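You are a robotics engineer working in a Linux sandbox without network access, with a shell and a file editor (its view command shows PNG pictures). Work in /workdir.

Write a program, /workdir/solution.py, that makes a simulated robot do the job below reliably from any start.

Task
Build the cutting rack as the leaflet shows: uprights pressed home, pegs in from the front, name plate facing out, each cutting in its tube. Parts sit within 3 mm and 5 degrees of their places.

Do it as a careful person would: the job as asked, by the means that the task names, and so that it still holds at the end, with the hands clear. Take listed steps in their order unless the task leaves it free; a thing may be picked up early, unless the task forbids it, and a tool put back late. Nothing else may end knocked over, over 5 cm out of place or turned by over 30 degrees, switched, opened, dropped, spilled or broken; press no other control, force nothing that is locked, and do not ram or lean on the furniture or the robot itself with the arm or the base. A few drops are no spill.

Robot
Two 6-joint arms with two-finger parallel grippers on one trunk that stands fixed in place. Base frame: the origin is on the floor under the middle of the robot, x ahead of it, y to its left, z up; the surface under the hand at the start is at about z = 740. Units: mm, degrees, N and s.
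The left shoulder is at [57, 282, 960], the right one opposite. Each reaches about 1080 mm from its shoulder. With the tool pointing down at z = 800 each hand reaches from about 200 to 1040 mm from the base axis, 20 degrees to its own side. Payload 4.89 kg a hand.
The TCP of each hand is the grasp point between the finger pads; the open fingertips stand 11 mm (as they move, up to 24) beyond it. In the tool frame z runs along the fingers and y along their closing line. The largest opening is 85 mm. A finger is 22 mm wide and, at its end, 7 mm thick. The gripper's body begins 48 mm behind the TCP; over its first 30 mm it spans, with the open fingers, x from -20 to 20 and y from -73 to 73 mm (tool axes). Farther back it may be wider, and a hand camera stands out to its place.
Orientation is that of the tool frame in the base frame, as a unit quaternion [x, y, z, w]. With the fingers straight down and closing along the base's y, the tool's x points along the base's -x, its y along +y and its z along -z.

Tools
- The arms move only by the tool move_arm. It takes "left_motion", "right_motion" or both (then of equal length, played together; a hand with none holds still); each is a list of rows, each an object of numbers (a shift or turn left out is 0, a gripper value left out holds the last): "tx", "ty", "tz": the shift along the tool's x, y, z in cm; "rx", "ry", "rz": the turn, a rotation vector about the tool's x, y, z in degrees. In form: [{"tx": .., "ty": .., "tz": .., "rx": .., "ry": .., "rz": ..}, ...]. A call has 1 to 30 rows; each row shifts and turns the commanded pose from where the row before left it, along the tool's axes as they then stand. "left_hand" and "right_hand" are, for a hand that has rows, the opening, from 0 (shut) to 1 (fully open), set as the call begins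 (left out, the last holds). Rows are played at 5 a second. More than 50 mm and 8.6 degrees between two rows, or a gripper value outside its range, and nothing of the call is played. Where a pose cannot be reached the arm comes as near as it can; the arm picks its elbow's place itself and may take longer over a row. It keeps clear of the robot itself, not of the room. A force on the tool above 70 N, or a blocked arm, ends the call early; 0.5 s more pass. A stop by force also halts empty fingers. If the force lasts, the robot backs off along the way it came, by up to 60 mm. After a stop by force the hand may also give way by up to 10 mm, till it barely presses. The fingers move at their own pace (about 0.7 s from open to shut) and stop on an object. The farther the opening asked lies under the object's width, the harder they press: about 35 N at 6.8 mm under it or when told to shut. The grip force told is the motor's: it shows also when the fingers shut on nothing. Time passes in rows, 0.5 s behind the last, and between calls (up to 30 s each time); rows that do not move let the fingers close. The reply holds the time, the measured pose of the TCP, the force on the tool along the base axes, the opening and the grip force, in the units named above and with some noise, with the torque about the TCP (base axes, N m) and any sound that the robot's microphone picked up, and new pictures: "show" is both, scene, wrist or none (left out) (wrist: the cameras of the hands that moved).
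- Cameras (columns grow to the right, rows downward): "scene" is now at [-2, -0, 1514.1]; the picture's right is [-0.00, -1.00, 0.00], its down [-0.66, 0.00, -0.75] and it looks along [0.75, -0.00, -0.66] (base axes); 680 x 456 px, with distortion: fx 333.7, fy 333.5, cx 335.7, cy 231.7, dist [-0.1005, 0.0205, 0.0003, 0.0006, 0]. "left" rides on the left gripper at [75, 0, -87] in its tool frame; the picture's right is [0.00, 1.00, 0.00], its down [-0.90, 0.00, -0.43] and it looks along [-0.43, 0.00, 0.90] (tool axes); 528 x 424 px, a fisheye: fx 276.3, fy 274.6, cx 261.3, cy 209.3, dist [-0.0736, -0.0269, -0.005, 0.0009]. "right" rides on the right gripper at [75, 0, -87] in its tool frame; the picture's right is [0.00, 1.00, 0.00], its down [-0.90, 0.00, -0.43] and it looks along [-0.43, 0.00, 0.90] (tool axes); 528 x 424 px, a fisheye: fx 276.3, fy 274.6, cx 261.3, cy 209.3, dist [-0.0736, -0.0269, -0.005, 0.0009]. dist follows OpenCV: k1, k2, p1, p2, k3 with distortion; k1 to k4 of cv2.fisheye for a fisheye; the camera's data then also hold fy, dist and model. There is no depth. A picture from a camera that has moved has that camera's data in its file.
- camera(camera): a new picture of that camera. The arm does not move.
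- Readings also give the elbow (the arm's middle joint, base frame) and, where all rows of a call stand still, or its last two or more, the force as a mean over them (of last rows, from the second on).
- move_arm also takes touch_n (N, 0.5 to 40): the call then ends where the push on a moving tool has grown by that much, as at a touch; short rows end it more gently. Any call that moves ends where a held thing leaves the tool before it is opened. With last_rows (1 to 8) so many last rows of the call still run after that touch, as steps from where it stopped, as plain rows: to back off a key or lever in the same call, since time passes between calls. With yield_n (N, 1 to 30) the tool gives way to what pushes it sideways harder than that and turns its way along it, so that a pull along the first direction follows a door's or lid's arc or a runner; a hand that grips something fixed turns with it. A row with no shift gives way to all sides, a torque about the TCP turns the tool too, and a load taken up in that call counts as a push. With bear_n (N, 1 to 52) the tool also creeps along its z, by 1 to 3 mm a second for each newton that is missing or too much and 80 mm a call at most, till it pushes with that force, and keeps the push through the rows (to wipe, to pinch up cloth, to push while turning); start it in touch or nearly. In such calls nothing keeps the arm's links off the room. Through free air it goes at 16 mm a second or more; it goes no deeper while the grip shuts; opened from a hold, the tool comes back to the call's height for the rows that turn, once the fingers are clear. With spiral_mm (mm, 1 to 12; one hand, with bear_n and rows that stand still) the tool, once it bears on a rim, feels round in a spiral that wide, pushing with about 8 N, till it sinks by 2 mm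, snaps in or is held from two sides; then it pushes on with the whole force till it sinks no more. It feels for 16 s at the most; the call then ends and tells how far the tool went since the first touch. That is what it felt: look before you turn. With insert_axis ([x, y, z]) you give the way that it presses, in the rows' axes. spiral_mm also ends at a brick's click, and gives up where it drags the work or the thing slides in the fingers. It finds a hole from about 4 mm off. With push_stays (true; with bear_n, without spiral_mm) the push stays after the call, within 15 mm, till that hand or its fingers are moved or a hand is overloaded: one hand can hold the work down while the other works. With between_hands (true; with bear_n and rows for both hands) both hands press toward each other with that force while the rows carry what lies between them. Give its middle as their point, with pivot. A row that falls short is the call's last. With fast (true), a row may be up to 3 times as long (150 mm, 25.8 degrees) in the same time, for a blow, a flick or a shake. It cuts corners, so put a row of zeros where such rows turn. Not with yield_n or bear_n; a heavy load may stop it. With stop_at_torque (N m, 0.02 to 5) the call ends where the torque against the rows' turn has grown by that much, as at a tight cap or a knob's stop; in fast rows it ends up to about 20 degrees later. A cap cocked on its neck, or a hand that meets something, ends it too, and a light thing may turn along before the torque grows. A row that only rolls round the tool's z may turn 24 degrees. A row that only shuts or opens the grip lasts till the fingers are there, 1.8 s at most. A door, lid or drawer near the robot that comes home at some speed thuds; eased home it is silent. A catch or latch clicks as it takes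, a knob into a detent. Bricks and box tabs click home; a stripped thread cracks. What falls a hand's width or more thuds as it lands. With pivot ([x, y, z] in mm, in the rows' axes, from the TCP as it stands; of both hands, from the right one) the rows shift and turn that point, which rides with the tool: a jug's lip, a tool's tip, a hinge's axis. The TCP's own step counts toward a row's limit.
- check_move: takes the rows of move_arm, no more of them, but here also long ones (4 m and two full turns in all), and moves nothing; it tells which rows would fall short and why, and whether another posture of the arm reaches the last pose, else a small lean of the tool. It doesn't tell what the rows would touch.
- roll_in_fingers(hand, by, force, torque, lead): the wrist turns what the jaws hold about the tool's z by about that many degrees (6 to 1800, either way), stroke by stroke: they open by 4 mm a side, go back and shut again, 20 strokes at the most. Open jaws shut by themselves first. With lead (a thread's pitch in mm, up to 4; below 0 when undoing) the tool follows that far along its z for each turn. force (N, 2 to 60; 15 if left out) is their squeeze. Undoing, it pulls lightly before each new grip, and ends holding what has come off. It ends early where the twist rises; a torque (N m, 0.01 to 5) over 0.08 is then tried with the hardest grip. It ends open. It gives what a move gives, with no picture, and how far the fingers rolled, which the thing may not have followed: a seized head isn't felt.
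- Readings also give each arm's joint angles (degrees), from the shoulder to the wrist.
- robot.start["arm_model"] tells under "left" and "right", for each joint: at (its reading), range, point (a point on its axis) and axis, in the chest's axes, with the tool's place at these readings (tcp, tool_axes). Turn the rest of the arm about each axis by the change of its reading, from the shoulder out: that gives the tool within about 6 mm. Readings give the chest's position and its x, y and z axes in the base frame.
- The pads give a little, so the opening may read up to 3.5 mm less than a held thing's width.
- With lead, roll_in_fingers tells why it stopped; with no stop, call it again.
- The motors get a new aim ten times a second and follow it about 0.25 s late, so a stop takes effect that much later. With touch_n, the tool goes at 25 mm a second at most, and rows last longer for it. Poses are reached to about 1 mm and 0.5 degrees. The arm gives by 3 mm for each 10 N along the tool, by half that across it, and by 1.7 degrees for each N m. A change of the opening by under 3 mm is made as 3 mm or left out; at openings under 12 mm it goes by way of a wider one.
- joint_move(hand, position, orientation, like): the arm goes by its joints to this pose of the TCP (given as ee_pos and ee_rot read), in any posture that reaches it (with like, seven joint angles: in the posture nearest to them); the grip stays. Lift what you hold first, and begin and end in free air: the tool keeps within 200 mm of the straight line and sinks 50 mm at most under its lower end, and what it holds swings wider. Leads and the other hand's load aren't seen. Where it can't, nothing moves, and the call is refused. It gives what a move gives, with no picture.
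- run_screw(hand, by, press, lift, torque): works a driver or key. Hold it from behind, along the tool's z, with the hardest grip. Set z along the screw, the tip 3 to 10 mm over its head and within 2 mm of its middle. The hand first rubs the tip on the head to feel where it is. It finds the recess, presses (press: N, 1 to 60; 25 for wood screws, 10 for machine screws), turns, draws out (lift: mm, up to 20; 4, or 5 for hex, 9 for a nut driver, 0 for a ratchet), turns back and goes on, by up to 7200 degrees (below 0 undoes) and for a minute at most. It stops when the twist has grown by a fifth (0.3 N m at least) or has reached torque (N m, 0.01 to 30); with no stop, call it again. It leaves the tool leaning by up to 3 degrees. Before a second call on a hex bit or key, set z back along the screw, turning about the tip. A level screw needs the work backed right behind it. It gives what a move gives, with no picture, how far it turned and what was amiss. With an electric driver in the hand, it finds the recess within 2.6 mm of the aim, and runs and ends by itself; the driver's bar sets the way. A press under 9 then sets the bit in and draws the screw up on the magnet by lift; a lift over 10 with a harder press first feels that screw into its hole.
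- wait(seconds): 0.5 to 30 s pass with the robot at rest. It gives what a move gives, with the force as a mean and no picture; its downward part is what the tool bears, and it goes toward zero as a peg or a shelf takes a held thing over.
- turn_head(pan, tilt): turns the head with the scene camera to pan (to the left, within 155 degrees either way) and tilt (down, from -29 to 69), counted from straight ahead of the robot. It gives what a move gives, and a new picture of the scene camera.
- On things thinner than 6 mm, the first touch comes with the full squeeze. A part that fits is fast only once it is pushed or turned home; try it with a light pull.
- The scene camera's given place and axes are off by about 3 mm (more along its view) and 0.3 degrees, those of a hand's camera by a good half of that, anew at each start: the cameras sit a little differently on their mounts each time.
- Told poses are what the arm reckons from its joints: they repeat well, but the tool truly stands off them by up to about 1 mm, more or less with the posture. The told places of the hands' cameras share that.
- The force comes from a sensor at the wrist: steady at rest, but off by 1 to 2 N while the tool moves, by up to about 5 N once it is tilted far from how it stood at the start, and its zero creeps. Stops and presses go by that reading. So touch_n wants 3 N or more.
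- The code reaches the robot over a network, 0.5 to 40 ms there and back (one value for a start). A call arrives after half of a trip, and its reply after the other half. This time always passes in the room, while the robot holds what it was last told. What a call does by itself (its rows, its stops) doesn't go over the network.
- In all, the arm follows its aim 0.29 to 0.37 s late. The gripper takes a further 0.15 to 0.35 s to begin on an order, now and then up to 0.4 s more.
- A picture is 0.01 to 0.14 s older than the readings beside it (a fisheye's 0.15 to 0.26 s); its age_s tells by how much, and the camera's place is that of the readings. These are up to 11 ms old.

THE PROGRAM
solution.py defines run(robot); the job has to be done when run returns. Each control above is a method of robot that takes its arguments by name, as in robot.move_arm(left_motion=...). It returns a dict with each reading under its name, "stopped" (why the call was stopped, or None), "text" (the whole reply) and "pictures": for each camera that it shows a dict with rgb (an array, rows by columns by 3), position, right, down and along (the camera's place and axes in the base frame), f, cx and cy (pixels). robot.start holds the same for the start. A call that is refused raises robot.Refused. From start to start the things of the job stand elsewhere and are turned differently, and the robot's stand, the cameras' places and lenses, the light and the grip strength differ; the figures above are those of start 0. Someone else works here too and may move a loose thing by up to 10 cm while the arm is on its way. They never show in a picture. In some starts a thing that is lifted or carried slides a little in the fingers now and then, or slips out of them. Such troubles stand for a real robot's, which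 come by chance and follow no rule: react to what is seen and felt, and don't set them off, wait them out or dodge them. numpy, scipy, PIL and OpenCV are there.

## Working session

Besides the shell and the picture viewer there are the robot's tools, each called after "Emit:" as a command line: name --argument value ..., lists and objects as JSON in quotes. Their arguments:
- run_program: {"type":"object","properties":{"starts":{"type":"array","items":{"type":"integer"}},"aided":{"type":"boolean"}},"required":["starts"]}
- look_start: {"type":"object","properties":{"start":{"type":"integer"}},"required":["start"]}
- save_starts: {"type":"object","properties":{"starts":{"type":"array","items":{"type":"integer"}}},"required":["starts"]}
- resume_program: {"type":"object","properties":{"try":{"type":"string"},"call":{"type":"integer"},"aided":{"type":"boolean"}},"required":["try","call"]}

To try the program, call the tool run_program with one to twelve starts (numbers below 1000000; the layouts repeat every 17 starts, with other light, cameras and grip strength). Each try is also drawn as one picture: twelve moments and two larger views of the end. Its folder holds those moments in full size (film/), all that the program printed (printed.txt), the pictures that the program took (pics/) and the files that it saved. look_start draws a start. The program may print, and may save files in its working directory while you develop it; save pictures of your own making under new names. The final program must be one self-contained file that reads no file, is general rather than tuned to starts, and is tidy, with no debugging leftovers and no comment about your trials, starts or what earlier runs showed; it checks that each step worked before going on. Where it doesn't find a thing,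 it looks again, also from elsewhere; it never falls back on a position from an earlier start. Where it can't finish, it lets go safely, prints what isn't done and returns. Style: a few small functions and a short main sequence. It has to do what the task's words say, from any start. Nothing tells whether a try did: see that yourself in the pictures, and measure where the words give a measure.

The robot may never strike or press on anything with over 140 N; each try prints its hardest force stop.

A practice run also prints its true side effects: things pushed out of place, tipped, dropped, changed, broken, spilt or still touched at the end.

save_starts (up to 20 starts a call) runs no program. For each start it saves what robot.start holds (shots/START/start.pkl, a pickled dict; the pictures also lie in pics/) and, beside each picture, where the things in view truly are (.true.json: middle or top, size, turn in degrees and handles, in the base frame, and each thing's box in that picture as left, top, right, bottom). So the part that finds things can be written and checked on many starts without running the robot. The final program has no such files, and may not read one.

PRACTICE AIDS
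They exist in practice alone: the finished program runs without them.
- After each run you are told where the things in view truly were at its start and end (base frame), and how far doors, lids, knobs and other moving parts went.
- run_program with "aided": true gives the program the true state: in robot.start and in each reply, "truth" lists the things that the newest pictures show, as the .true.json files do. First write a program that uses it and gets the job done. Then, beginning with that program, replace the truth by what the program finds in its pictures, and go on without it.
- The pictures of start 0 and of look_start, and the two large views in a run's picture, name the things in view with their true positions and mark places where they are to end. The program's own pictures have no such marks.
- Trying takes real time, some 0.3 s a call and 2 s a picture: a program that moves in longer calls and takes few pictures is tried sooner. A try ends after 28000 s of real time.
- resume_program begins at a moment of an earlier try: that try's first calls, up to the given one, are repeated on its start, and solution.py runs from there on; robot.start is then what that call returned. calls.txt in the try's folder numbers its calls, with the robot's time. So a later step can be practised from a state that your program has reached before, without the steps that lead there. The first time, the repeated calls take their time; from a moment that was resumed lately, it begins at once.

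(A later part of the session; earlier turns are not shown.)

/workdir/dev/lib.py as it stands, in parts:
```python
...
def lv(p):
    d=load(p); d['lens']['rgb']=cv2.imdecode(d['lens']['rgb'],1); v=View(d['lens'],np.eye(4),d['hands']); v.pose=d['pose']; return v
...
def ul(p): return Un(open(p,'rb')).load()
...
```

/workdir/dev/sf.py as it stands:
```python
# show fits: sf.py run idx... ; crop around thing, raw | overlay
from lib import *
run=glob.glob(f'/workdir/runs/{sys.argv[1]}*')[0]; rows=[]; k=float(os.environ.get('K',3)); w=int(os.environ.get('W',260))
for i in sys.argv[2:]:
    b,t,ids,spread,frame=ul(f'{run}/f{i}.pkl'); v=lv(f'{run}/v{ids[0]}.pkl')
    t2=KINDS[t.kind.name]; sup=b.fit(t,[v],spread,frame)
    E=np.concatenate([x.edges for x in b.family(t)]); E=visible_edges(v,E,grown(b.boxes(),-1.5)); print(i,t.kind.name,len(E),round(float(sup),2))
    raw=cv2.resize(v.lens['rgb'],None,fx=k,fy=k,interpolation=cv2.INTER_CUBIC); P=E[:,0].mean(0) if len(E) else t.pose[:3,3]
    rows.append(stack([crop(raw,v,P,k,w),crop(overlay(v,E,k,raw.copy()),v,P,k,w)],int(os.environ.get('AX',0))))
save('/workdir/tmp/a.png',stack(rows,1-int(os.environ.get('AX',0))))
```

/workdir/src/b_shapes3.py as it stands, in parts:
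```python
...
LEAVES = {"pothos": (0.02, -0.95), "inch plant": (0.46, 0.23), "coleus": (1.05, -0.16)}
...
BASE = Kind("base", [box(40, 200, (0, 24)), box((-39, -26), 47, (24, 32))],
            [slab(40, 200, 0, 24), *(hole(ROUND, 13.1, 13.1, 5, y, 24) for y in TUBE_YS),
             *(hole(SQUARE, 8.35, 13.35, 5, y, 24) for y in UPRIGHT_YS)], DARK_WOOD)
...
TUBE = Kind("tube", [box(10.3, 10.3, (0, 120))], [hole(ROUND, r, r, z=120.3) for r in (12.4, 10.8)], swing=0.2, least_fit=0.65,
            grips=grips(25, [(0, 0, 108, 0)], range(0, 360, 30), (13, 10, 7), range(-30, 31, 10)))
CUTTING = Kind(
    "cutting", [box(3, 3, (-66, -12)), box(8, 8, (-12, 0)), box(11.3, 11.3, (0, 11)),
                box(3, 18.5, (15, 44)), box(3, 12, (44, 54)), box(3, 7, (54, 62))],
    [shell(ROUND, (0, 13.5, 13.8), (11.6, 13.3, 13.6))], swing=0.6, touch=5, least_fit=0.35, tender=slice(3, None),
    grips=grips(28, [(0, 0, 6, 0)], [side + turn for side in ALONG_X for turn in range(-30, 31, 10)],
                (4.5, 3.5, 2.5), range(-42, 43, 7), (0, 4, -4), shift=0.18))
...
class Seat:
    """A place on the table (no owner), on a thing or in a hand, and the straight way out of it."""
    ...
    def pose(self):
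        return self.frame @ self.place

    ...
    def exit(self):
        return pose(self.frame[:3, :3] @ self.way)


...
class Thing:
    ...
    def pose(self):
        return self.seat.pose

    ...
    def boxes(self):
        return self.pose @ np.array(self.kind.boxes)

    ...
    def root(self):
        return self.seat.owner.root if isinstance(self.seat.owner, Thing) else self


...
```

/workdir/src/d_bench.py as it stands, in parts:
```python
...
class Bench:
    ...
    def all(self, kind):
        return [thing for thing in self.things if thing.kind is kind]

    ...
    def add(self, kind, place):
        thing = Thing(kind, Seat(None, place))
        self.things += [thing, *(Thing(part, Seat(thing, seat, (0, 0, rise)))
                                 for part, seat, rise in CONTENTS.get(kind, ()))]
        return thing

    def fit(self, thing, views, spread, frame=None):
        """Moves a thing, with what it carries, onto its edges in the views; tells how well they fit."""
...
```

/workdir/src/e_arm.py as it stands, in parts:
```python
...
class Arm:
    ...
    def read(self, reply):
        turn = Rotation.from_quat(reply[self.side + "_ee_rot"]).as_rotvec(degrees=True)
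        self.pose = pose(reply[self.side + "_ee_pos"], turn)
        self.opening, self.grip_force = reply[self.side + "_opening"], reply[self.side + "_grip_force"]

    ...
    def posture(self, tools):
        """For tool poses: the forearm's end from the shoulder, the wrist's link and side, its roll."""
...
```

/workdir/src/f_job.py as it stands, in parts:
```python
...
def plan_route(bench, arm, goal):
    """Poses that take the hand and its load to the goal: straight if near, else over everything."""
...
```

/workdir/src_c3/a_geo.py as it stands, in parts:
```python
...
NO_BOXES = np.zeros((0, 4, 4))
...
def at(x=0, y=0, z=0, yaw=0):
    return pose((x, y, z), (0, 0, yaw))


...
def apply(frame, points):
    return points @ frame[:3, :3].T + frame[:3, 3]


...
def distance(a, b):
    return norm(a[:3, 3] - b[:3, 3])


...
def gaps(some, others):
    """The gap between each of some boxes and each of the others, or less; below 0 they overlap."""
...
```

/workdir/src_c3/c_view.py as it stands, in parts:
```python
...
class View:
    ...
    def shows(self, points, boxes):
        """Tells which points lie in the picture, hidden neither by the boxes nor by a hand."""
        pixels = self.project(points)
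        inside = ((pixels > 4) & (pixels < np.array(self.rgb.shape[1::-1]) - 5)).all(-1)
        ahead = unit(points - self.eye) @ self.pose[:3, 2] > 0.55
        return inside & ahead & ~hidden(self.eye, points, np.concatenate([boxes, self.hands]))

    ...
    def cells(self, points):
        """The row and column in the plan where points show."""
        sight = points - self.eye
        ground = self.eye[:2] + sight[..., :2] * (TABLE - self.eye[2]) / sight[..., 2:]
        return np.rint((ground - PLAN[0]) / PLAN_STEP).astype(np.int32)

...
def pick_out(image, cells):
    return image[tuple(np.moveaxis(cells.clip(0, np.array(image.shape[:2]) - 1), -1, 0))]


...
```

```bash
cd /workdir && grep -A 32 "STEP 4" runs/021_start10/log.txt | cut -c1-140
```

```text
[153|256] === STEP 4 peg (resume call 153) real 309
[153|256] PICK peg  [702.3 333.3 740. ] left cost 7.3 w 20 o 34 at [-13.5   2.8  30.1] z [0.08, -0.11, -0.99] yaw 35 spare 307
[156|266]   l grip 34.0 -> 34.0 0.0 F [-0.1, -0.2, 0.7] 
[158|267]   fit60 v158 peg sup 0.93 d -0.0 0.2 0.0 / 0.00 0.00 -0.30  at 702.3 333.4 34.94
[160|272]   l move touch_n=6 err [ 0.1  0.7 -0.7] 0.1deg F [-0.4, -0.3, 0.3] 34.0 
[162|273]   fit61 v162 peg sup 0.96 d 0.6 0.3 0.0 / 0.00 0.00 -0.30  at 702.8 333.8 34.64
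[163|274]   l grip 12.0 -> 20.5 26.3 F [-0.4, 0.0, 0.5] 
[164|276]   l move touch_n=25 err [-0.2  0.  -0.8] 0.0deg F [0.1, -0.3, 0.2] 20.5 
[166|277]   fit62 v166 peg HELD sup 0.60 d -0.0 0.1 -0.0 / 0.00 -0.01 -0.01
[166|277]   fit63 v166 peg HELD sup 0.75 d -0.0 0.1 -1.7 / 0.00 0.30 -0.01
[166|277] PLACE peg [877.9 178.2 842.3]
[169|282]   fit64 v169 peg HELD sup 0.69 d -0.0 0.2 -0.0 / 0.01 -0.00 -0.03
[169|282]   fit65 v169 peg HELD sup 0.76 d -0.0 0.2 -0.3 / 0.01 0.34 -0.03
[169|282]   fit66 v169 base sup 0.78 d 0.4 -0.3 -0.0 / 0.00 0.00 0.42  at 855.0 4.3 -8.15
[169|282]   fit67 v169 upright sup 0.62 d 0.1 -0.0 0.0 / 0.01 0.21 0.02
[171|284]   l move touch_n=4 err [-21.3   3.4  -0.1] 0.1deg F [-0.8, -0.4, 0.2] 20.0 stopped in row 5 (
[173|285]   fit68 v173 peg HELD sup 0.68 d -0.0 0.1 -0.0 / 0.00 0.00 -0.01
[173|285]   fit69 v173 peg HELD sup 0.68 d -0.0 0.1 -0.6 / 0.00 0.26 -0.01
[173|285]   fit70 v173 base sup 0.78 d 0.2 -0.2 -0.0 / 0.00 0.00 0.03  at 855.1 4.2 -8.12
[173|285]   fit71 v173 upright sup 0.76 d 0.0 0.0 0.0 / -0.02 0.07 -0.01
[174|286]   l move touch_n=25 err [ 0.1 -0.2  0.3] 0.1deg F [-0.6, -0.4, 0.6] 20.0 
[177|288]   fit72 v177 peg HELD sup 0.70 d -0.0 -0.1 -0.0 / -0.00 0.00 0.01
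[177|288]   fit73 v177 peg HELD sup 0.72 d -0.0 -0.1 -0.4 / -0.00 0.50 0.01
[177|288]   fit74 v177 base sup 0.78 d -0.2 0.0 0.0 / 0.00 0.00 0.01  at 855.0 4.2 -8.11
[177|288]   fit75 v177 upright sup 0.69 d -0.0 -0.1 -0.0 / 0.15 -0.03 0.05
[179|291]   l move touch_n=4 err [-21.1   3.1   0. ] 0.1deg F [-0.7, -0.4, 0.4] 20.0 stopped in row 5 (
[181|292]   fit76 v181 peg HELD sup 0.74 d -0.0 -0.1 -0.0 / -0.00 0.00 0.01
[181|292]   fit77 v181 peg HELD sup 0.72 d -0.0 -0.1 -0.4 / 0.00 0.37 0.01
[181|292]   fit78 v181 base sup 0.78 d -0.1 -0.0 0.0 / 0.00 0.00 0.02  at 854.9 4.1 -8.08
[181|292]   fit79 v181 upright sup 0.79 d -0.0 -0.0 0.0 / -0.06 -0.02 0.01
[182|293]   l move touch_n=25 err [ 0.5 -0.1  0.3] 0.1deg F [-0.4, -0.6, 0.3] 20.0 
[185|295]   fit80 v185 peg HELD sup 0.73 d -0.0 0.1 -0.0 / 0.00 0.01 -0.00
[185|295]   fit81 v185 peg HELD sup 0.73 d 0.0 0.1 -0.1 / 0.00 0.42 -0.00
```

```bash
cd /workdir && f() { awk -v a=$2 -v b=$3 -F'[][|]' '$2>=a && $2<=b' runs/021_start$1/log.txt | cut -c1-135; }; f 9 170 197 | grep -v "base sup\|upright sup\|touch_n=25"; echo; f 11 186 232 | grep -v "base sup\|upright sup\|touch_n=25"
```

```text
[171|299]   fit65 v171 peg HELD sup 0.91 d -0.0 0.4 -0.0 / 0.00 -0.01 -0.05
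[171|299]   fit66 v171 peg HELD sup 0.84 d -0.1 0.3 -1.5 / -0.01 2.59 -0.06
[171|299] PLACE peg [810.1 217.8 842.2]
[174|304]   fit67 v174 peg HELD sup 0.84 d -0.0 -0.2 -0.0 / 0.00 -0.03 0.05
[174|304]   fit68 v174 peg HELD sup 0.84 d -0.1 -0.2 -1.4 / -0.00 1.77 0.06
[176|308]   l move touch_n=4 err [ 0.6 -0.1  0.5] 0.0deg F [-0.1, -0.2, 0.1] 19.9 
[178|309]   fit71 v178 peg HELD sup 0.85 d -0.0 0.1 -0.0 / 0.00 0.01 -0.01
[178|309]   fit72 v178 peg HELD sup 0.87 d -0.1 0.0 -1.8 / -0.01 1.73 -0.01
[179|313]   l move touch_n=4 err [-1.6 -0.1 -0.1] 0.2deg F [-1.1, 0.3, 0.3] 19.9 stopped in row 11 
[181|314]   fit75 v181 peg HELD sup 0.89 d -0.1 0.2 -0.0 / 0.00 0.01 -0.00
[181|314]   fit76 v181 peg HELD sup 0.87 d -0.0 0.1 -1.8 / 0.00 3.35 -0.00
[182|315]   l grip 34.0 -> 33.9 0.2 F [-0.3, -0.3, 0.6] 
[185|318]   fit80 v185 peg sup 0.93 d -0.0 -0.3 -0.0 / 0.10 -0.15 0.15
[185|318] === STEP 5 peg (resume call 185) real 373
[185|318] PICK peg  [674.6 439.5 740. ] left cost 4.1 w 20 o 34 at [-17.   0.  30.] z [0.17, -0.01, -0.98] yaw -5 spare 365
[187|323]   l grip 34.0 -> 33.9 0.0 F [0.3, 0.2, 0.9] 
[189|324]   fit81 v189 peg sup 0.88 d -0.0 0.1 0.0 / 0.00 0.00 0.32  at 674.6 439.6 -4.50
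[191|329]   l move touch_n=6 err [-0.2 -0.3 -1.5] 0.4deg F [0.3, 0.3, 0.9] 33.9 
[193|330]   fit82 v193 peg sup 0.95 d 0.3 -0.2 0.0 / 0.00 0.00 -0.19  at 674.9 439.4 -4.69
[194|332]   l grip 12.0 -> 19.9 29.1 F [-0.2, 0.2, 0.6] 
[197|336]   fit83 v197 peg HELD sup 1.00 d -0.0 0.4 -0.0 / -0.00 -0.02 -0.06
[197|336]   fit84 v197 peg HELD sup 1.00 d -0.0 0.4 -0.2 / 0.00 0.03 -0.06
[197|336] PLACE peg [ 777.9 -131.1  842.3]

[186|315]   l move touch_n=6 err [0.2 0.1 0.3] 0.4deg F [-0.3, 0.5, 0.1] 61.6 
[188|316]   fit79 v188 peg sup 0.19 d 0.0 0.0 0.0 / 0.00 0.00 0.00  at 738.0 361.9 91.69
[188|316]   search peg False 738.0 361.9 740.0 / 0.00 0.00 91.69
[188|316] TROUBLE in locate : the peg is not where it was
[188|316] RECOVER peg
[189|317]   l grip 62.0 -> 61.6 0.0 F [-0.6, 0.5, -0.1] 
[193|322]   search peg True 724.8 268.2 740.0 / 0.00 0.00 93.28
[196|326]   search peg True 724.0 268.1 740.0 / 0.00 0.00 92.35
[196|326] RECOVERED None 724.0 268.1 740.0 / 0.00 0.00 92.35
[196|326] PICK peg  [724.  268.1 740. ] left cost 7.1 w 20 o 34 at [-6.5  0.  29.1] z [0.01, -0.34, -0.94] yaw 92 spare 255
[198|332]   l grip 34.0 -> 33.6 0.1 F [0.3, 0.3, -0.4] 
[200|333]   fit80 v200 peg sup 0.77 d -0.2 1.0 0.0 / 0.00 0.00 -0.86  at 723.7 269.1 91.49
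[202|338]   l move touch_n=6 err [ 0.2 -0.4 -0.3] 0.2deg F [0.1, 0.4, -0.2] 33.6 
[204|339]   fit81 v204 peg sup 0.87 d 0.2 -0.1 0.0 / 0.00 0.00 0.69  at 723.9 269.0 92.18
[205|341]   l grip 12.0 -> 19.9 38.9 F [-0.2, 0.5, -0.4] 
[208|344]   fit82 v208 peg HELD sup 0.88 d -0.0 0.2 -0.0 / -0.00 0.01 -0.03
[208|344]   fit83 v208 peg HELD sup 0.86 d 0.1 0.2 -0.4 / -0.01 0.41 -0.03
[208|344] PLACE peg [694.2  83.7 740. ]
[211|351]   fit84 v211 peg HELD sup 0.80 d 0.1 -0.1 0.0 / -0.01 0.00 -0.00
[211|351]   fit85 v211 peg HELD sup 0.91 d -0.0 -0.0 2.1 / -0.01 0.30 -0.00
[213|355]   l move touch_n=4 err [-0.2 -0.3 -0.2] 0.4deg F [0.2, 0.3, 0.0] 19.9 
[215|356]   fit86 v215 peg HELD sup 0.87 d -0.0 -0.0 0.0 / -0.00 0.01 0.02
[215|356]   fit87 v215 peg HELD sup 0.87 d -0.2 0.0 0.4 / -0.01 0.52 0.02
[216|358]   l grip 34.0 -> 33.6 0.1 F [0.3, 0.2, 0.3] 
[219|361]   fit88 v219 peg sup 0.86 d -0.8 0.0 0.0 / 0.00 0.00 -1.53  at 693.4 83.7 -0.75
[219|361] PICK peg  [693.4  83.7 740. ] right cost 2.6 w 20 o 34 at [-13.5   0.   28.3] z [0.0, -0.0, -1.0] yaw -1 spare 118
[222|373]   r grip 34.0 -> 34.4 0.0 F [-0.6, 0.9, 0.1] 
[224|374]   fit89 v224 peg sup 0.88 d -0.1 -0.3 0.0 / 0.00 0.00 0.65  at 693.3 83.4 -0.10
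[226|379]   r move touch_n=6 err [-0.2 -0.3 -0.2] 0.5deg F [0.1, 0.1, -0.2] 34.4 
[228|380]   fit90 v228 peg sup 0.96 d 0.2 -0.3 0.0 / 0.00 0.00 -0.18  at 693.5 83.1 -0.28
[229|382]   r grip 12.0 -> 19.9 38.4 F [0.1, -0.1, -0.1] 
[232|386]   fit91 v232 peg HELD sup 0.89 d 0.0 -0.2 0.0 / -0.00 0.01 0.04
[232|386]   fit92 v232 peg HELD sup 0.85 d -0.1 -0.2 -0.2 / 0.00 0.91 0.04
[232|386] PLACE peg [ 845.7 -239.4  842.2]
```

```bash
cd /workdir && f() { awk -v a=$2 -v b=$3 -F'[][|]' '$2>=a && $2<=b' runs/021_start$1/log.txt | cut -c1-135; }; f 13 214 241; echo; f 13 484 512
```

```text
[214|337]   fit102 v214 base sup 0.84 d -0.4 -0.1 -0.0 / 0.00 0.00 -0.05  at 836.3 8.6 -2.43
[214|337]   fit103 v214 peg sup 0.74 d -0.2 -0.1 -0.1 / 0.09 -0.10 -0.02
[214|337] === STEP 6 name plate (resume call 214) real 406
[214|337] PICK name plate  [ 738.8 -383.1  752. ] right cost 4.8 w 80 o 85 at [-4.9  0.  26.9] z [0.16, 0.07, -0.98] yaw 25 spare 283
[217|349]   r grip 85.0 -> 84.7 0.0 F [-0.4, -0.1, -0.7] 
[219|350]   fit104 v219 plate stand sup 0.67 d 0.2 -0.2 0.0 / 0.00 0.00 -0.04  at 739.0 -383.4 24.80
[219|350]   fit105 v219 name plate sup 0.70 d -0.1 -0.0 -0.0 / 0.01 -0.04 0.06
[221|355]   r move touch_n=6 err [ 1.4  1.  -0.6] 0.2deg F [-0.1, 0.5, -0.5] 84.7 
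[223|356]   fit106 v223 plate stand sup 0.75 d -0.1 0.1 0.0 / 0.00 0.00 -0.08  at 739.0 -383.3 24.72
[223|356]   fit107 v223 name plate sup 0.78 d 0.1 0.0 -0.1 / 0.02 0.04 -0.01
[224|357]   r grip 72.0 -> 80.2 26.2 F [-0.1, 0.1, 2.1] 
[225|359]   r move touch_n=25 err [-0.5  0.3 -0.7] 0.1deg F [-0.3, -0.2, -0.8] 80.2 
[227|360]   fit108 v227 name plate HELD sup 0.78 d -0.1 -0.2 -0.1 / 0.02 -0.01 0.00
[227|360]   fit109 v227 name plate HELD sup 0.85 d -0.1 -0.2 -0.8 / 0.03 0.21 0.00
[227|360] PLACE name plate [803.8   9.9 764. ]
[228|366]   !! stopped in row 24 (right hand): the force on the tool passed its limit at 76 N (the readings are from after the stop); t
[228|366]   r move err [ 2.7  0.4 42.2] 3.1deg F [0.5, 3.4, 3.9] 80.2 stopped in row 24 
[228|366] TROUBLE in travel : a move ended early: stopped in row 24 (right hand): the force on the tool passed its limit at 76 N (the r
[228|366] RECOVER name plate
[228|366] PLACE name plate [ 739.  -383.3  752. ]
[229|371]   r move err [-2.6 -1.1  2.9] 0.8deg F [-0.8, -0.1, -0.1] 80.2 
[231|372]   fit110 v231 name plate HELD sup 0.61 d 0.0 0.2 -0.0 / -0.01 0.01 -0.02
[231|372]   fit111 v231 name plate HELD sup 0.82 d -0.0 0.2 1.6 / -0.01 -0.43 -0.02
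[231|372]   fit112 v231 plate stand sup 0.78 d 0.3 -0.1 0.0 / 0.00 0.00 -0.40  at 739.3 -383.3 24.32
[233|376]   r move touch_n=12 err [0.4 0.4 1.1] 0.3deg F [-1.1, -0.1, 2.8] 80.2 
[235|377]   fit113 v235 name plate HELD sup 0.93 d -0.1 0.0 -0.1 / -0.01 0.02 0.00
[235|377]   fit114 v235 name plate HELD sup 0.82 d -0.0 -0.0 0.4 / -0.02 0.03 0.01
[235|377]   fit115 v235 plate stand sup 0.78 d 0.3 0.4 0.0 / 0.00 0.00 0.50  at 739.6 -382.9 24.82
[236|378]   r grip 85.0 -> 85.1 0.1 F [-0.2, 0.1, -0.7] 
[239|380]   fit116 v239 plate stand sup 0.78 d -0.6 -0.1 0.0 / 0.00 0.00 -0.15  at 739.0 -383.0 24.68
[239|380]   fit117 v239 name plate sup 0.70 d 0.1 -0.0 -0.1 / -0.02 -0.07 0.09
[239|380] RECOVERED plate stand 739.1 -383.0 751.9 / -0.01 -0.07 24.77
[239|380] PICK name plate  [ 739.1 -383.   751.9] right cost 4.8 w 80 o 85 at [-4.9  0.  26.9] z [0.16, 0.07, -0.98] yaw 25 spare 283
[241|382]   r grip 85.0 -> 85.1 0.2 F [-0.5, 0.6, -1.3] 

[485|778]   fit272 v485 cutting HELD sup 0.78 d -0.0 0.1 -0.0 / 0.00 0.01 0.00
[485|778]   fit273 v485 cutting HELD sup 0.81 d 0.0 0.2 1.0 / -0.01 -0.01 0.00
[485|778] PLACE cutting [837.3 -70.2 867.5]
[488|785]   fit274 v488 cutting HELD sup 0.86 d 0.0 0.2 0.0 / -0.01 0.00 0.00
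[488|785]   fit275 v488 cutting HELD sup 0.79 d -0.0 0.0 -0.7 / 0.00 0.03 0.00
[488|785]   fit276 v488 base sup 0.79 d -0.1 0.2 0.0 / 0.00 0.00 0.17  at 836.3 8.3 -2.76
[488|785]   fit277 v488 tube sup 1.00 d 0.0 0.0 -0.0 / -0.03 0.04 0.00
[490|793]   l move touch_n=5 err [ 0.  -0.2  0.9] 0.0deg F [0.9, 0.1, 0.8] 26.2 
[492|794]   fit278 v492 cutting HELD sup 0.79 d -0.0 0.2 0.0 / -0.00 0.00 0.00
[492|794]   fit279 v492 cutting HELD sup 0.79 d -0.0 0.0 -0.6 / 0.01 0.05 0.00
[492|794]   fit280 v492 base sup 0.77 d -0.1 -0.3 0.0 / 0.00 0.00 0.06  at 836.1 8.0 -2.70
[492|794]   fit281 v492 tube sup 0.75 d -0.1 0.2 -0.1 / -0.83 -0.63 0.00
[493|795]   l grip 42.0 -> 42.6 0.1 F [1.1, -0.1, 0.8] 
[496|798]   fit282 v496 base sup 0.69 d -0.1 0.1 0.0 / 0.00 0.00 -0.00  at 836.0 8.1 -2.70
[496|798]   fit283 v496 cutting sup 0.31 d 0.0 0.0 0.0 / -0.00 -0.00 -0.00
[496|798] TROUBLE in place : the cutting is not seen in its place
[496|798] RECOVER cutting
[497|799]   l grip 42.0 -> 42.6 0.0 F [0.9, -0.3, 0.6] 
[502|812]   fit284 v502 base sup 0.72 d -0.5 0.0 0.0 / 0.00 0.00 -0.04  at 835.5 8.2 -2.74
[502|812]   fit285 v502 base sup 0.72 d -0.0 0.0 0.0 / 0.00 0.00 -0.00  at 835.5 8.2 -2.74
[502|812]   fit286 v502 cutting sup 0.33 d 0.0 -0.0 0.0 / -0.00 -0.00 -0.00
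[503|817]   r move err [-2.6  1.4 -3. ] 0.2deg F [-0.7, 0.9, -0.5] 42.2 
[506|822]   fit287 v506 cutting block sup 0.77 d -0.6 0.3 0.0 / 0.00 0.00 -0.15  at 920.2 393.1 23.98
[506|822]   fit288 v506 cutting block sup 0.78 d -0.0 -0.0 0.0 / 0.00 0.00 -0.01  at 920.2 393.1 23.98
[506|822]   fit289 v506 cutting sup 0.52 d -0.1 0.0 -0.0 / -0.02 -0.05 0.00
[506|822] RECOVERED cutting block 920.1 393.1 815.0 / -0.01 -0.06 23.98
[506|822] PICK cutting inch plant [920.1 393.1 815. ] left cost 6.4 w 28 o 42 at [-0.5  2.7 27.4] z [0.14, -0.2, -0.97] yaw -56 spare 8
[508|826]   l grip 42.0 -> 42.6 0.0 F [1.2, 0.2, 0.6] 
[510|827]   fit290 v510 cutting block sup 0.72 d 0.1 -0.2 0.0 / 0.00 0.00 0.08  at 920.3 392.9 24.05
[510|827]   fit291 v510 cutting sup 0.14 d 0.0 0.0 0.0 / 0.00 0.00 0.00
[510|827] TROUBLE in pick : the cutting has been moved
[510|827] RECOVER cutting
[511|828]   l grip 42.0 -> 42.6 0.1 F [1.1, 0.3, 0.7] 
```

```bash
cd /workdir && f() { awk -v a=$2 -v b=$3 -F'[][|]' '$2>=a && $2<=b' runs/021_start$1/log.txt | cut -c1-135; }; f 13 243 258 | grep -v "sup"; sed -n 214,229p runs/021_start13/calls.txt | tr '\n' ';'; echo; f 9 198 210 | grep -v "base sup\|touch_n=25"; echo; f 11 233 243 | grep -v "base sup\|touch_n=25"; ls runs/021_start13/film
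```

```text
[245|388]   r move touch_n=6 err [0.5 0.1 0. ] 0.5deg F [-0.7, 0.4, 0.0] 85.1 
[248|390]   r grip 72.0 -> 80.2 25.8 F [-0.7, 0.3, 0.1] 
[249|392]   r move touch_n=25 err [0.5 0.3 0.3] 0.0deg F [-0.4, 0.7, -1.6] 80.2 
[251|393] PLACE name plate [803.8   9.9 764. ]
[256|403]   r move touch_n=12 err [-0.4  0.   1.3] 0.1deg F [-1.0, -0.5, 3.2] 80.2 
214 337.0 s camera;215 343.4 s move_arm;216 347.0 s move_arm;217 348.8 s move_arm;218 349.8 s wait;219 349.8 s camera;220 350.6 s move_arm;221 354.8 s move_arm;222 355.8 s wait;223 355.8 s camera;224 357.1 s move_arm;225 358.9 s move_arm;226 359.9 s wait;227 359.9 s camera;228 366.3 s move_arm;229 371.3 s move_arm;
[200|343]   fit85 v200 peg HELD sup 0.89 d 0.0 -0.1 0.0 / 0.00 0.01 -0.00
[200|343]   fit86 v200 peg HELD sup 0.96 d -0.0 -0.1 0.2 / 0.00 2.29 -0.01
[200|343]   fit88 v200 upright sup 0.81 d -0.1 -0.1 0.1 / 0.06 0.68 0.10
[202|345]   l move touch_n=4 err [-23.4   1.8   0.4] 0.0deg F [-0.1, 0.1, 0.4] 19.9 stopped in row 4 (
[204|346]   fit89 v204 peg HELD sup 0.87 d 0.0 0.2 0.0 / 0.00 0.01 -0.03
[204|346]   fit90 v204 peg HELD sup 0.84 d -0.0 0.2 0.7 / 0.01 -2.30 -0.03
[204|346]   fit92 v204 upright sup 0.48 d 0.0 -0.0 0.0 / -0.00 -0.00 0.00
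[208|350]   fit93 v208 peg HELD sup 0.87 d 0.0 -0.2 0.0 / 0.00 0.01 0.04
[208|350]   fit94 v208 peg HELD sup 0.87 d -0.0 -0.2 0.1 / 0.00 1.45 0.04
[208|350]   fit96 v208 upright sup 0.68 d -0.0 -0.0 0.0 / -0.27 0.26 0.09
[210|352]   l move touch_n=4 err [-22.2   1.9   1.2] 0.1deg F [0.1, 0.2, 1.3] 19.9 stopped in row 5 (

[235|392]   fit93 v235 peg HELD sup 0.91 d 0.0 -0.2 0.0 / -0.00 0.00 0.02
[235|392]   fit94 v235 peg HELD sup 0.84 d -0.1 -0.1 -1.7 / -0.00 2.42 0.02
[235|392]   fit96 v235 upright sup 0.61 d -0.0 -0.1 -0.0 / 0.14 -0.04 0.07
[237|394]   r move touch_n=4 err [-20.1   0.1   0.2] 0.1deg F [0.0, 0.3, -0.4] 19.9 stopped in row 6 (
[239|395]   fit97 v239 peg HELD sup 0.89 d 0.0 0.0 0.0 / -0.01 0.01 -0.02
[239|395]   fit98 v239 peg HELD sup 0.89 d -0.1 0.1 -1.3 / -0.00 2.31 -0.01
[239|395]   fit100 v239 upright sup 0.51 d 0.0 -0.0 0.0 / 0.03 0.08 0.00
[243|398]   fit101 v243 peg HELD sup 0.93 d 0.0 0.1 0.0 / -0.00 -0.01 -0.03
[243|398]   fit102 v243 peg HELD sup 0.87 d -0.0 0.1 -0.5 / -0.01 0.65 -0.03
[243|398]   fit104 v243 upright sup 0.88 d 0.0 0.0 0.0 / 0.02 0.01 -0.01
00_0s.png
01_37s.png
02_61s.png
03_116s.png
04_147s.png
05_219s.png
06_279s.png
07_388s.png
08_484s.png
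09_670s.png
10_784s.png
11_896s.png
```

```bash
cd /workdir/dev && export OMP_NUM_THREADS=1 OPENBLAS_NUM_THREADS=1 && cat > t9.py <<'E'
from lib import *
import re
run='/workdir/runs/021_start13'
L=open(run+'/log.txt').read()
last=re.findall(r'fit(\d+) v251 name plate HELD',L)[-1]
for i in (109,last):
    b,t,vi,spread,frame=ul(f'{run}/f{i}.pkl'); arm=t.seat.owner; base=b.all(BASE)[0]
    seat=Seat(base,at(-32.5,0,24),(0,0,20)); goal=seat.exit@seat.pose@inv(t.seat.place)
    path=plan_route(b,arm,goal); print(len(path),goal[:3,3],goal[:3,2])
    for p in path[-7:]:
        G=gaps(arm.boxes(p,80),b.boxes(without=[t])); k=np.unravel_index(G.argmin(),G.shape); print(p[:3,3],round(G.min(),1),k,arm.posture(p)[3].round())
E
python3 t9.py; grep -B1 -A3 "PLACE name plate \[803" ../runs/021_start13/log.txt | tail -5 | cut -c1-130; grep -h "PICK name" ../runs/0{18,21}*/log.txt | cut -c1-140
```

```text
24 [800.61  10.08 810.58] [ 0.18 -0.01 -0.98]
[795.96 -18.09 931.59] 74.0 (np.int64(0), np.int64(2)) -20.0
[800.61  10.08 931.58] 74.0 (np.int64(0), np.int64(2)) -24.0
[800.61  10.08 907.38] 49.8 (np.int64(0), np.int64(2)) -24.0
[800.61  10.08 883.18] 25.6 (np.int64(0), np.int64(2)) -24.0
[800.61  10.08 858.98] 6.1 (np.int64(0), np.int64(2)) -24.0
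[800.61  10.08 834.78] 3.2 (np.int64(6), np.int64(2)) -24.0
[800.61  10.08 810.58] -1.1 (np.int64(8), np.int64(2)) -24.0
24 [799.51  10.3  811.25] [ 0.17 -0.01 -0.98]
[794.98 -17.89 932.25] 74.4 (np.int64(0), np.int64(2)) -21.0
[799.51  10.3  932.25] 74.3 (np.int64(0), np.int64(2)) -24.0
[799.51  10.3  908.05] 50.1 (np.int64(0), np.int64(2)) -24.0
[799.51  10.3  883.85] 25.9 (np.int64(0), np.int64(2)) -24.0
[799.51  10.3  859.65] 6.6 (np.int64(0), np.int64(2)) -24.0
[799.51  10.3  835.45] 4.2 (np.int64(6), np.int64(2)) -24.0
[799.51  10.3  811.25] 0.1 (np.int64(8), np.int64(2)) -24.0
[251|393]   fit123 v251 name plate HELD sup 0.92 d 0.0 0.1 -0.3 / 0.01 0.22 -0.02
[251|393] PLACE name plate [803.8   9.9 764. ]
[254|400]   fit124 v254 name plate HELD sup 0.98 d -0.0 0.0 -0.0 / 0.02 0.04 -0.04
[254|400]   fit125 v254 name plate HELD sup 0.98 d -0.0 0.0 -0.1 / 0.05 0.39 -0.07
[254|400]   fit126 v254 base sup 0.67 d -0.2 0.1 -0.0 / 0.00 0.00 -0.30  at 836.1 8.7 -2.73
[221|393] PICK name plate  [ 667.7 -323.9  752. ] right cost 4.9 w 80 o 85 at [-4.9  0.  26.9] z [0.17, -0.0, -0.98] yaw -1 spare 352
[196|334] PICK name plate  [ 610.2 -284.3  752. ] right cost 4.7 w 80 o 85 at [-4.9  0.  26.9] z [0.16, 0.05, -0.98] yaw 18 spare 402
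[196|334] PICK name plate  [ 649.2 -252.2  752. ] left cost 5.1 w 80 o 85 at [-4.9  0.  26.9] z [0.17, -0.04, -0.98] yaw -14 spare 60
[196|348] PICK name plate  [ 701.2 -284.6  752. ] right cost 6.0 w 80 o 85 at [-5.7  0.  26.7] z [0.34, -0.04, -0.94] yaw -7 spare 346
[339|505] PICK name plate  [ 702.1 -467.1  752. ] right cost 4.7 w 80 o 85 at [-4.9  0.  26.9] z [0.17, 0.01, -0.98] yaw 2 spare 323
[210|339] PICK name plate  [ 692.4 -362.4  752. ] right cost 4.8 w 80 o 85 at [-4.9  0.  26.9] z [0.17, 0.04, -0.98] yaw 12 spare 332
[214|337] PICK name plate  [ 738.8 -383.1  752. ] right cost 4.8 w 80 o 85 at [-4.9  0.  26.9] z [0.16, 0.07, -0.98] yaw 25 spare 283
[239|380] PICK name plate  [ 739.1 -383.   751.9] right cost 4.8 w 80 o 85 at [-4.9  0.  26.9] z [0.16, 0.07, -0.98] yaw 25 spare 283
[227|365] PICK name plate  [ 643.4 -235.   752. ] right cost 4.7 w 80 o 85 at [-4.9  0.  26.9] z [0.16, 0.06, -0.98] yaw 21 spare 356
[207|345] PICK name plate  [ 652.6 -247.8  752. ] left cost 5.0 w 80 o 85 at [-4.9  0.  26.9] z [0.17, -0.04, -0.98] yaw -14 spare 62
[253|407] PICK name plate  [ 744.2 -428.4  752. ] right cost 5.1 w 80 o 85 at [-4.9  0.  26.9] z [0.16, 0.06, -0.98] yaw 21 spare 279
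[266|421] PICK name plate  [ 771.6 -394.9  752. ] right cost 4.8 w 80 o 85 at [-4.9  0.  26.9] z [0.17, 0.03, -0.98] yaw 9 spare 253
```

```bash
cd /workdir && cat > solution.py <<'E'
def run(robot):
    print(robot.start['text'][:1400])
    robot.camera(camera='right'); robot.turn_head(pan=0,tilt=45)
E
```

```text
(no output)
```

Emit:
resume_program --try "021_start13" --call 228

```text
start 13: the program ran to its end; ended at 367 s after 2 calls; force stops 1, the hardest at 76 N; side effects: rack rail green is still touched; rack plate is still touched; picture: runs/022_start13/film.png
truly, at the start (base frame, mm): rack base middle [835.0, 8.0, 756.0], turned -93.0 degrees; locking peg middle [725.0, 343.0, 749.0], turned -103.0 degrees; locking peg middle [739.0, 433.0, 749.0], turned -83.0 degrees; dark rail middle [734.0, 11.0, 756.0], turned -88.0 degrees; green rail middle [978.0, -16.0, 756.0], turned -88.0 degrees; rooting tube middle [730.0, 265.0, 808.0], turned -90.0 degrees; pothos cutting middle [880.0, -361.0, 812.0], turned -105.0 degrees; rooting tube middle [785.0, 265.0, 808.0], turned -90.0 degrees; inch plant cutting middle [975.0, 417.0, 812.0], turned -66.0 degrees; rooting tube middle [840.0, 265.0, 808.0], turned -90.0 degrees; coleus cutting middle [865.0, 369.0, 812.0], turned -66.0 degrees; rooting tube middle [728.0, -271.0, 808.0], turned -89.0 degrees; pothos cutting middle [996.0, -392.0, 812.0], turned -105.0 degrees; rooting tube middle [783.0, -270.0, 808.0], turned -89.0 degrees; inch plant cutting middle [920.0, 393.0, 812.0], turned -66.0 degrees; rooting tube middle [837.0, -268.0, 808.0], turned -89.0 degrees
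truly, at the end (base frame, mm): rack base middle [835.0, 8.0, 756.0], turned -93.0 degrees; locking peg middle [846.0, 183.0, 852.0], turned -93.0 degrees; locking peg middle [830.0, -167.0, 852.0], turned -93.0 degrees; dark rail middle [840.0, 8.0, 793.0], turned -93.0 degrees; green rail middle [841.0, 8.0, 839.0], turned -93.0 degrees; rooting tube middle [730.0, 265.0, 808.0], turned -90.0 degrees; pothos cutting middle [880.0, -361.0, 812.0], turned -105.0 degrees; rooting tube middle [785.0, 265.0, 808.0], turned -90.0 degrees; inch plant cutting middle [975.0, 417.0, 812.0], turned -66.0 degrees; rooting tube middle [840.0, 265.0, 808.0], turned -90.0 degrees; coleus cutting middle [865.0, 369.0, 812.0], turned -66.0 degrees; rooting tube middle [728.0, -271.0, 808.0], turned -89.0 degrees; pothos cutting middle [996.0, -392.0, 812.0], turned -105.0 degrees; rooting tube middle [783.0, -270.0, 808.0], turned -89.0 degrees; inch plant cutting middle [920.0, 393.0, 812.0], turned -66.0 degrees; rooting tube middle [837.0, -268.0, 808.0], turned -89.0 degrees
clock: 366.3
left_ee_pos: [482.5, 521.5, 1077.9]
left_ee_rot: [0.004, 1.0, -0.002, 0.003]
left_ft_force: [0.4, 0.1, 0.2]
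left_torque: [-0.03, 0.03, 0.0]
left_opening: 33.8
left_grip_force: 0.0
left_joint angles: [-31.6, -10.2, 0.0, 108.8, 98.8, 89.7, -32.1]
left_elbow: [0.0, 375.1, 1377.9]
right_ee_pos: [803.1, 10.5, 852.8]
right_ee_rot: [0.021, 0.993, -0.003, 0.115]
right_ft_force: [0.5, 3.4, 3.9]
right_torque: [0.11, -0.12, 0.0]
right_opening: 80.2
right_grip_force: 25.5
right_joint angles: [22.7, 53.3, 0.0, 58.7, 123.9, 95.7, 24.5]
right_elbow: [372.0, -282.0, 1214.0]
right joints allow a turn about the tool's z of: [150.0, -200.0]
chest position: [0.1, -0.0, 960.0]
chest axes: [[1.0, 0.0001, 0.0002], [-0.0001, 1.0, 0.0], [-0.0002, 0.0, 1.0]]
head pan, tilt: [0.0, 41.9]
stops so far: 1, the hardest at 76 N
stopped in row 24 (right hand): the force on the tool passed its limit at 76 N (the readings are from after the stop); the commanded pose is now the measured one
```

```bash
cd /workdir && f() { awk -v a=$2 -v b=$3 -F'[][|]' '$2>=a && $2<=b' runs/021_start$1/log.txt | cut -c1-125 | sed 's/  */ /g'; }; f 8 121 132 | grep -v grip; echo; f 8 405 418| grep -v "grip\|base"; echo; f 14 52 62; echo; f 12 538 544 | grep -v HELD; echo; f 12 276 283 | grep -v "base\|green"; echo; f 14 389 396 | grep -v "base\|green"
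```

```text
[121|205] fit40 v121 dark rail HELD sup 0.83 d 0.0 -0.2 0.0 / 0.00 0.03 -0.04
[121|205] fit41 v121 dark rail HELD sup 0.84 d -0.0 -0.2 0.1 / 0.01 0.09 -0.05
[121|205] fit42 v121 base sup 0.78 d 0.2 0.2 0.0 / 0.00 0.00 0.00 at 865.7 -14.2 -2.14
[124|216] r move touch_n=12 err [0. 0.4 1.3] 0.3deg F [0.5, 3.5, 3.0] 52.0 
[126|217] fit43 v126 dark rail HELD sup 0.89 d -0.0 0.1 -0.1 / -0.00 -0.08 0.02
[126|217] fit44 v126 dark rail HELD sup 0.95 d 0.2 0.1 -0.6 / 0.01 -0.10 0.14
[126|217] fit45 v126 base sup 0.39 d 0.0 -0.0 0.0 / 0.00 0.00 -0.00 at 865.7 -14.2 -2.14
[126|217] search base False 865.7 -14.2 740.0 / 0.00 0.00 -2.14
[126|217] TROUBLE in locate : the base is not where it was
[126|217] RECOVER dark rail
[126|217] PLACE dark rail [714.3 1.6 752. ]
[126|217] TROUBLE in travel : there is no free way for the hand
[127|218] r move touch_n=4 err [ 0. 0. 53.] 0.1deg F [0.7, 0.8, 0.9] 52.0 stopped in row 2 (
[132|225] fit46 v132 base sup 0.86 d 0.2 -0.2 0.0 / 0.00 0.00 -0.02 at 865.9 -14.5 -2.15
[132|225] fit47 v132 base sup 0.86 d 0.0 -0.0 0.0 / 0.00 0.00 0.00 at 865.9 -14.5 -2.15
[132|225] fit48 v132 dark rail sup 0.90 d -0.1 -0.1 0.2 / 0.09 0.29 -0.08
[132|225] RECOVERED base 870.8 -14.8 788.9 / 0.09 0.28 -2.23
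[132|225] === STEP 3 green rail (resume call 132) real 272
[132|225] PICK green rail [971.5 -9.2 752. ] right cost 16.2 w 52 o 66 at [ -2.2 -130. 17.7] z [0.12, 0.35, -0.93] yaw 

[406|652] fit207 v406 tube holder sup 0.99 d 0.1 0.4 -0.0 / 0.00 0.00 -0.04 at 860.0 261.4 -3.34
[406|652] fit208 v406 tube sup 1.00 d 0.0 0.0 0.0 / -0.01 -0.00 -0.00
[408|657] r move touch_n=25 err [-0.8 0.1 -0.4] 0.0deg F [0.3, -1.3, -1.3] 24.8 
[410|658] fit209 v410 tube HELD sup 0.41 d -0.0 0.0 0.0 / -0.00 0.00 -0.00
[410|658] fit210 v410 tube HELD sup 0.70 d 0.0 0.1 2.5 / 0.00 -0.00 0.00
[410|658] TROUBLE in check_hold : the tube has moved in the fingers
[410|658] RECOVER tube
[410|658] PLACE tube [760.2 267.2 748. ]
[413|660] fit211 v413 tube HELD sup 0.87 d -0.0 0.4 -0.0 / 0.03 -0.01 0.00
[413|660] fit212 v413 tube HELD sup 0.87 d 0.0 0.3 -0.2 / 0.02 -0.00 0.00
[413|660] fit213 v413 tube holder sup 0.98 d -0.1 -0.4 -0.0 / 0.00 0.00 0.09 at 859.9 261.0 -3.25
[415|664] r move touch_n=12 err [0.1 0.6 0.8] 0.7deg F [0.0, -1.5, 2.4] 24.8 
[417|665] fit214 v417 tube HELD sup 0.85 d -0.0 0.2 -0.1 / 0.02 0.03 0.00
[417|665] fit215 v417 tube HELD sup 0.85 d -0.0 0.2 -0.1 / 0.02 0.01 0.00
[417|665] fit216 v417 tube holder sup 0.99 d 0.0 0.0 0.0 / 0.00 0.00 0.02 at 859.9 261.1 -3.23

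[53|104] l move touch_n=6 err [-0.1 0.6 0.1] 0.3deg F [0.0, 0.2, 0.7] 40.5 
[55|104] fit10 v55 tube holder sup 0.89 d 0.4 0.0 0.0 / 0.00 0.00 0.00 at 793.1 369.8 1.64
[55|104] fit11 v55 upright sup 0.87 d -0.0 0.0 0.1 / 0.01 0.25 -0.01
[56|106] l grip 18.0 -> 26.0 25.3 F [0.3, 0.3, 0.8] 
[57|108] l move touch_n=25 err [0. 0. 0.] 0.1deg F [0.2, 0.1, 0.1] 26.0 
[59|109] fit12 v59 upright HELD sup 0.41 d 0.0 0.0 0.0 / -0.00 0.00 0.00
[59|109] fit13 v59 upright HELD sup 0.41 d 0.0 0.0 0.0 / -0.00 0.00 0.00
[59|109] TROUBLE in check_hold : the upright has moved in the fingers
[59|109] RECOVER upright
[59|109] PLACE upright [878.1 372.2 770. ]
[62|111] fit14 v62 upright HELD sup 0.41 d -0.0 0.0 0.0 / -0.00 0.00 -0.00
[62|111] fit15 v62 upright HELD sup 0.42 d -0.0 0.0 0.0 / -0.00 0.00 -0.00
[62|111] TROUBLE in check_hold : the upright has moved in the fingers

[538|896] l move touch_n=5 err [0.6 0.1 0.5] 0.3deg F [-0.3, 0.7, 0.8] 26.4 
[540|897] fit305 v540 base sup 0.61 d -0.3 -0.1 0.0 / 0.00 0.00 -0.16 at 816.9 38.1 -0.50
[540|897] fit306 v540 tube sup 0.65 d 0.0 0.0 0.0 / 0.00 -0.00 -0.00
[541|898] l grip 42.0 -> 42.4 0.1 F [-0.3, 1.1, 0.1] 
[544|901] fit307 v544 base sup 0.48 d 0.0 0.0 0.0 / 0.00 0.00 -0.00 at 816.9 38.1 -0.50
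[544|901] search base False 816.9 38.1 740.0 / 0.00 0.00 -0.50
[544|901] TROUBLE in locate : the base is not where it was
[544|901] RECOVER cutting

[277|452] l move touch_n=12 err [ 0. -0.4 11. ] 0.1deg F [-0.3, -0.1, 0.0] 24.9 stopped in row 13 
[279|453] fit139 v279 tube HELD sup 0.93 d -0.1 -0.1 -0.1 / -0.01 0.00 0.00
[279|453] fit140 v279 tube HELD sup 0.96 d 0.1 -0.1 -0.5 / -0.00 -0.01 0.00
[280|471] SPIRAL ['the left tool went since the first touch: [-0.9, 2.2, -0.6]'] 
[281|472] l move touch_n=12 err [-0.3 0.5 -0.4] 0.0deg F [-0.7, -2.9, 6.5] 24.9 
[283|473] fit143 v283 tube HELD sup 0.87 d -0.1 0.0 -0.1 / 0.00 0.02 0.00
[283|473] fit144 v283 tube HELD sup 0.91 d 0.2 0.0 -0.8 / 0.01 -0.02 -0.00

[390|638] r move touch_n=12 err [ 1.4 -0.1 45.2] 0.2deg F [0.8, 0.1, -0.2] 24.8 stopped in row 29 
[392|639] fit211 v392 tube HELD sup 1.00 d -0.1 0.0 -0.1 / -0.00 0.06 0.00
[392|639] fit212 v392 tube HELD sup 1.00 d -0.1 0.1 -0.3 / -0.00 0.01 0.00
[393|659] SPIRAL ['the right tool went since the first touch: [-2.1, 0.0, -1.3]'] 
[394|660] r move touch_n=12 err [-0.4 0.7 -1. ] 0.2deg F [1.6, -0.6, 5.8] 24.8 
[396|661] fit215 v396 tube HELD sup 0.79 d -0.0 0.0 -0.0 / 0.00 0.02 0.00
[396|661] fit216 v396 tube HELD sup 0.96 d -0.2 0.2 -2.0 / 0.02 0.02 0.00
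```

```bash
cd /workdir/dev && export OMP_NUM_THREADS=1 OPENBLAS_NUM_THREADS=1 && cat > t10.py <<'E'
from lib import *
import re,collections
D=collections.defaultdict(list)
G=np.array(list(product((-2,0,2),range(-9,10,3),range(20,52,4))))
def share(c,v,b):
    P=apply(c.pose,G); ok=v.shows(P,NO_BOXES)
    if ok.sum()<20: return -1
    h=pick_out(v.plan,v.cells(P[ok]))[:,:2]
    return np.nan_to_num(np.exp(-(norm(h-LEAVES[c.plant],axis=1)/0.3)**2)).mean()
for s in (7,8,9,12,13,14):
  run=f'/workdir/runs/021_start{s}'; L=open(run+'/log.txt').read(); seen=set()
  for i,vi,name in re.findall(r'fit(\d+) v(\d+) (cutting HELD|cutting) sup',L):
    if vi in seen or (s==13 and int(vi)>503): continue
    seen.add(vi)
    b,t,_,spread,frame=ul(f'{run}/f{i}.pkl'); v=lv(f'{run}/v{vi}.pkl')
    key=name if 'HELD' in name else t.root.kind.name
    D[key,t.plant].append(share(t,v,b))
    if key=='base':
        for tube in b.all(TUBE):
            if not any(x.seat.owner is tube for x in b.things) and distance(tube.pose,t.seat.owner.pose)<60:
                for p in LEAVES:
                    if p!=t.plant: D['absent',p].append(share(Thing(CUTTING,Seat(tube,at(z=120)),p),v,b))
    if 'HELD' in name and len(seen)%5==2:
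        for p in LEAVES:
            if p!=t.plant: D['other',p].append(share(Thing(CUTTING,t.seat,p),v,b))
for k,v in sorted(D.items()): v=np.sort(v); print(k,len(v),v[:5],np.median(v).round(2),v[-3:])
E
python3 t10.py 2>&1 | tail -16;  W=200 K=3 python3 sf.py 021_start14 11 13
```

```text
('absent', 'coleus') 19 [-1.  0.  0.  0.  0.] 0.0 [0. 0. 0.]
('absent', 'inch plant') 33 [-1.    0.    0.    0.01  0.01] 0.02 [0.05 0.05 0.1 ]
('absent', 'pothos') 24 [0. 0. 0. 0. 0.] 0.01 [0.04 0.04 0.08]
('base', 'coleus') 14 [0.16 0.17 0.18 0.19 0.19] 0.23 [0.44 0.73 0.75]
('base', 'inch plant') 12 [0.09 0.11 0.14 0.18 0.22] 0.25 [0.48 0.52 0.53]
('base', 'pothos') 14 [0.05 0.11 0.12 0.13 0.16] 0.27 [0.48 0.51 0.51]
('cutting HELD', 'coleus') 36 [0.09 0.13 0.13 0.13 0.14] 0.24 [0.61 0.63 0.68]
('cutting HELD', 'inch plant') 33 [0.15 0.17 0.19 0.19 0.2 ] 0.34 [0.42 0.44 0.47]
('cutting HELD', 'pothos') 36 [0.04 0.05 0.08 0.08 0.1 ] 0.28 [0.59 0.63 0.65]
('cutting block', 'coleus') 22 [0.11 0.12 0.14 0.17 0.18] 0.26 [0.6  0.64 0.65]
('cutting block', 'inch plant') 22 [0.08 0.15 0.15 0.19 0.19] 0.28 [0.4  0.41 0.46]
('cutting block', 'pothos') 22 [0.09 0.19 0.2  0.23 0.24] 0.36 [0.63 0.66 0.72]
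('other', 'coleus') 11 [0. 0. 0. 0. 0.] 0.0 [0.01 0.01 0.07]
('other', 'inch plant') 10 [0.   0.   0.01 0.02 0.02] 0.03 [0.06 0.09 0.11]
('other', 'pothos') 11 [0. 0. 0. 0. 0.] 0.0 [0.   0.   0.03]
11 upright 172 0.87
13 upright 155 0.41
```

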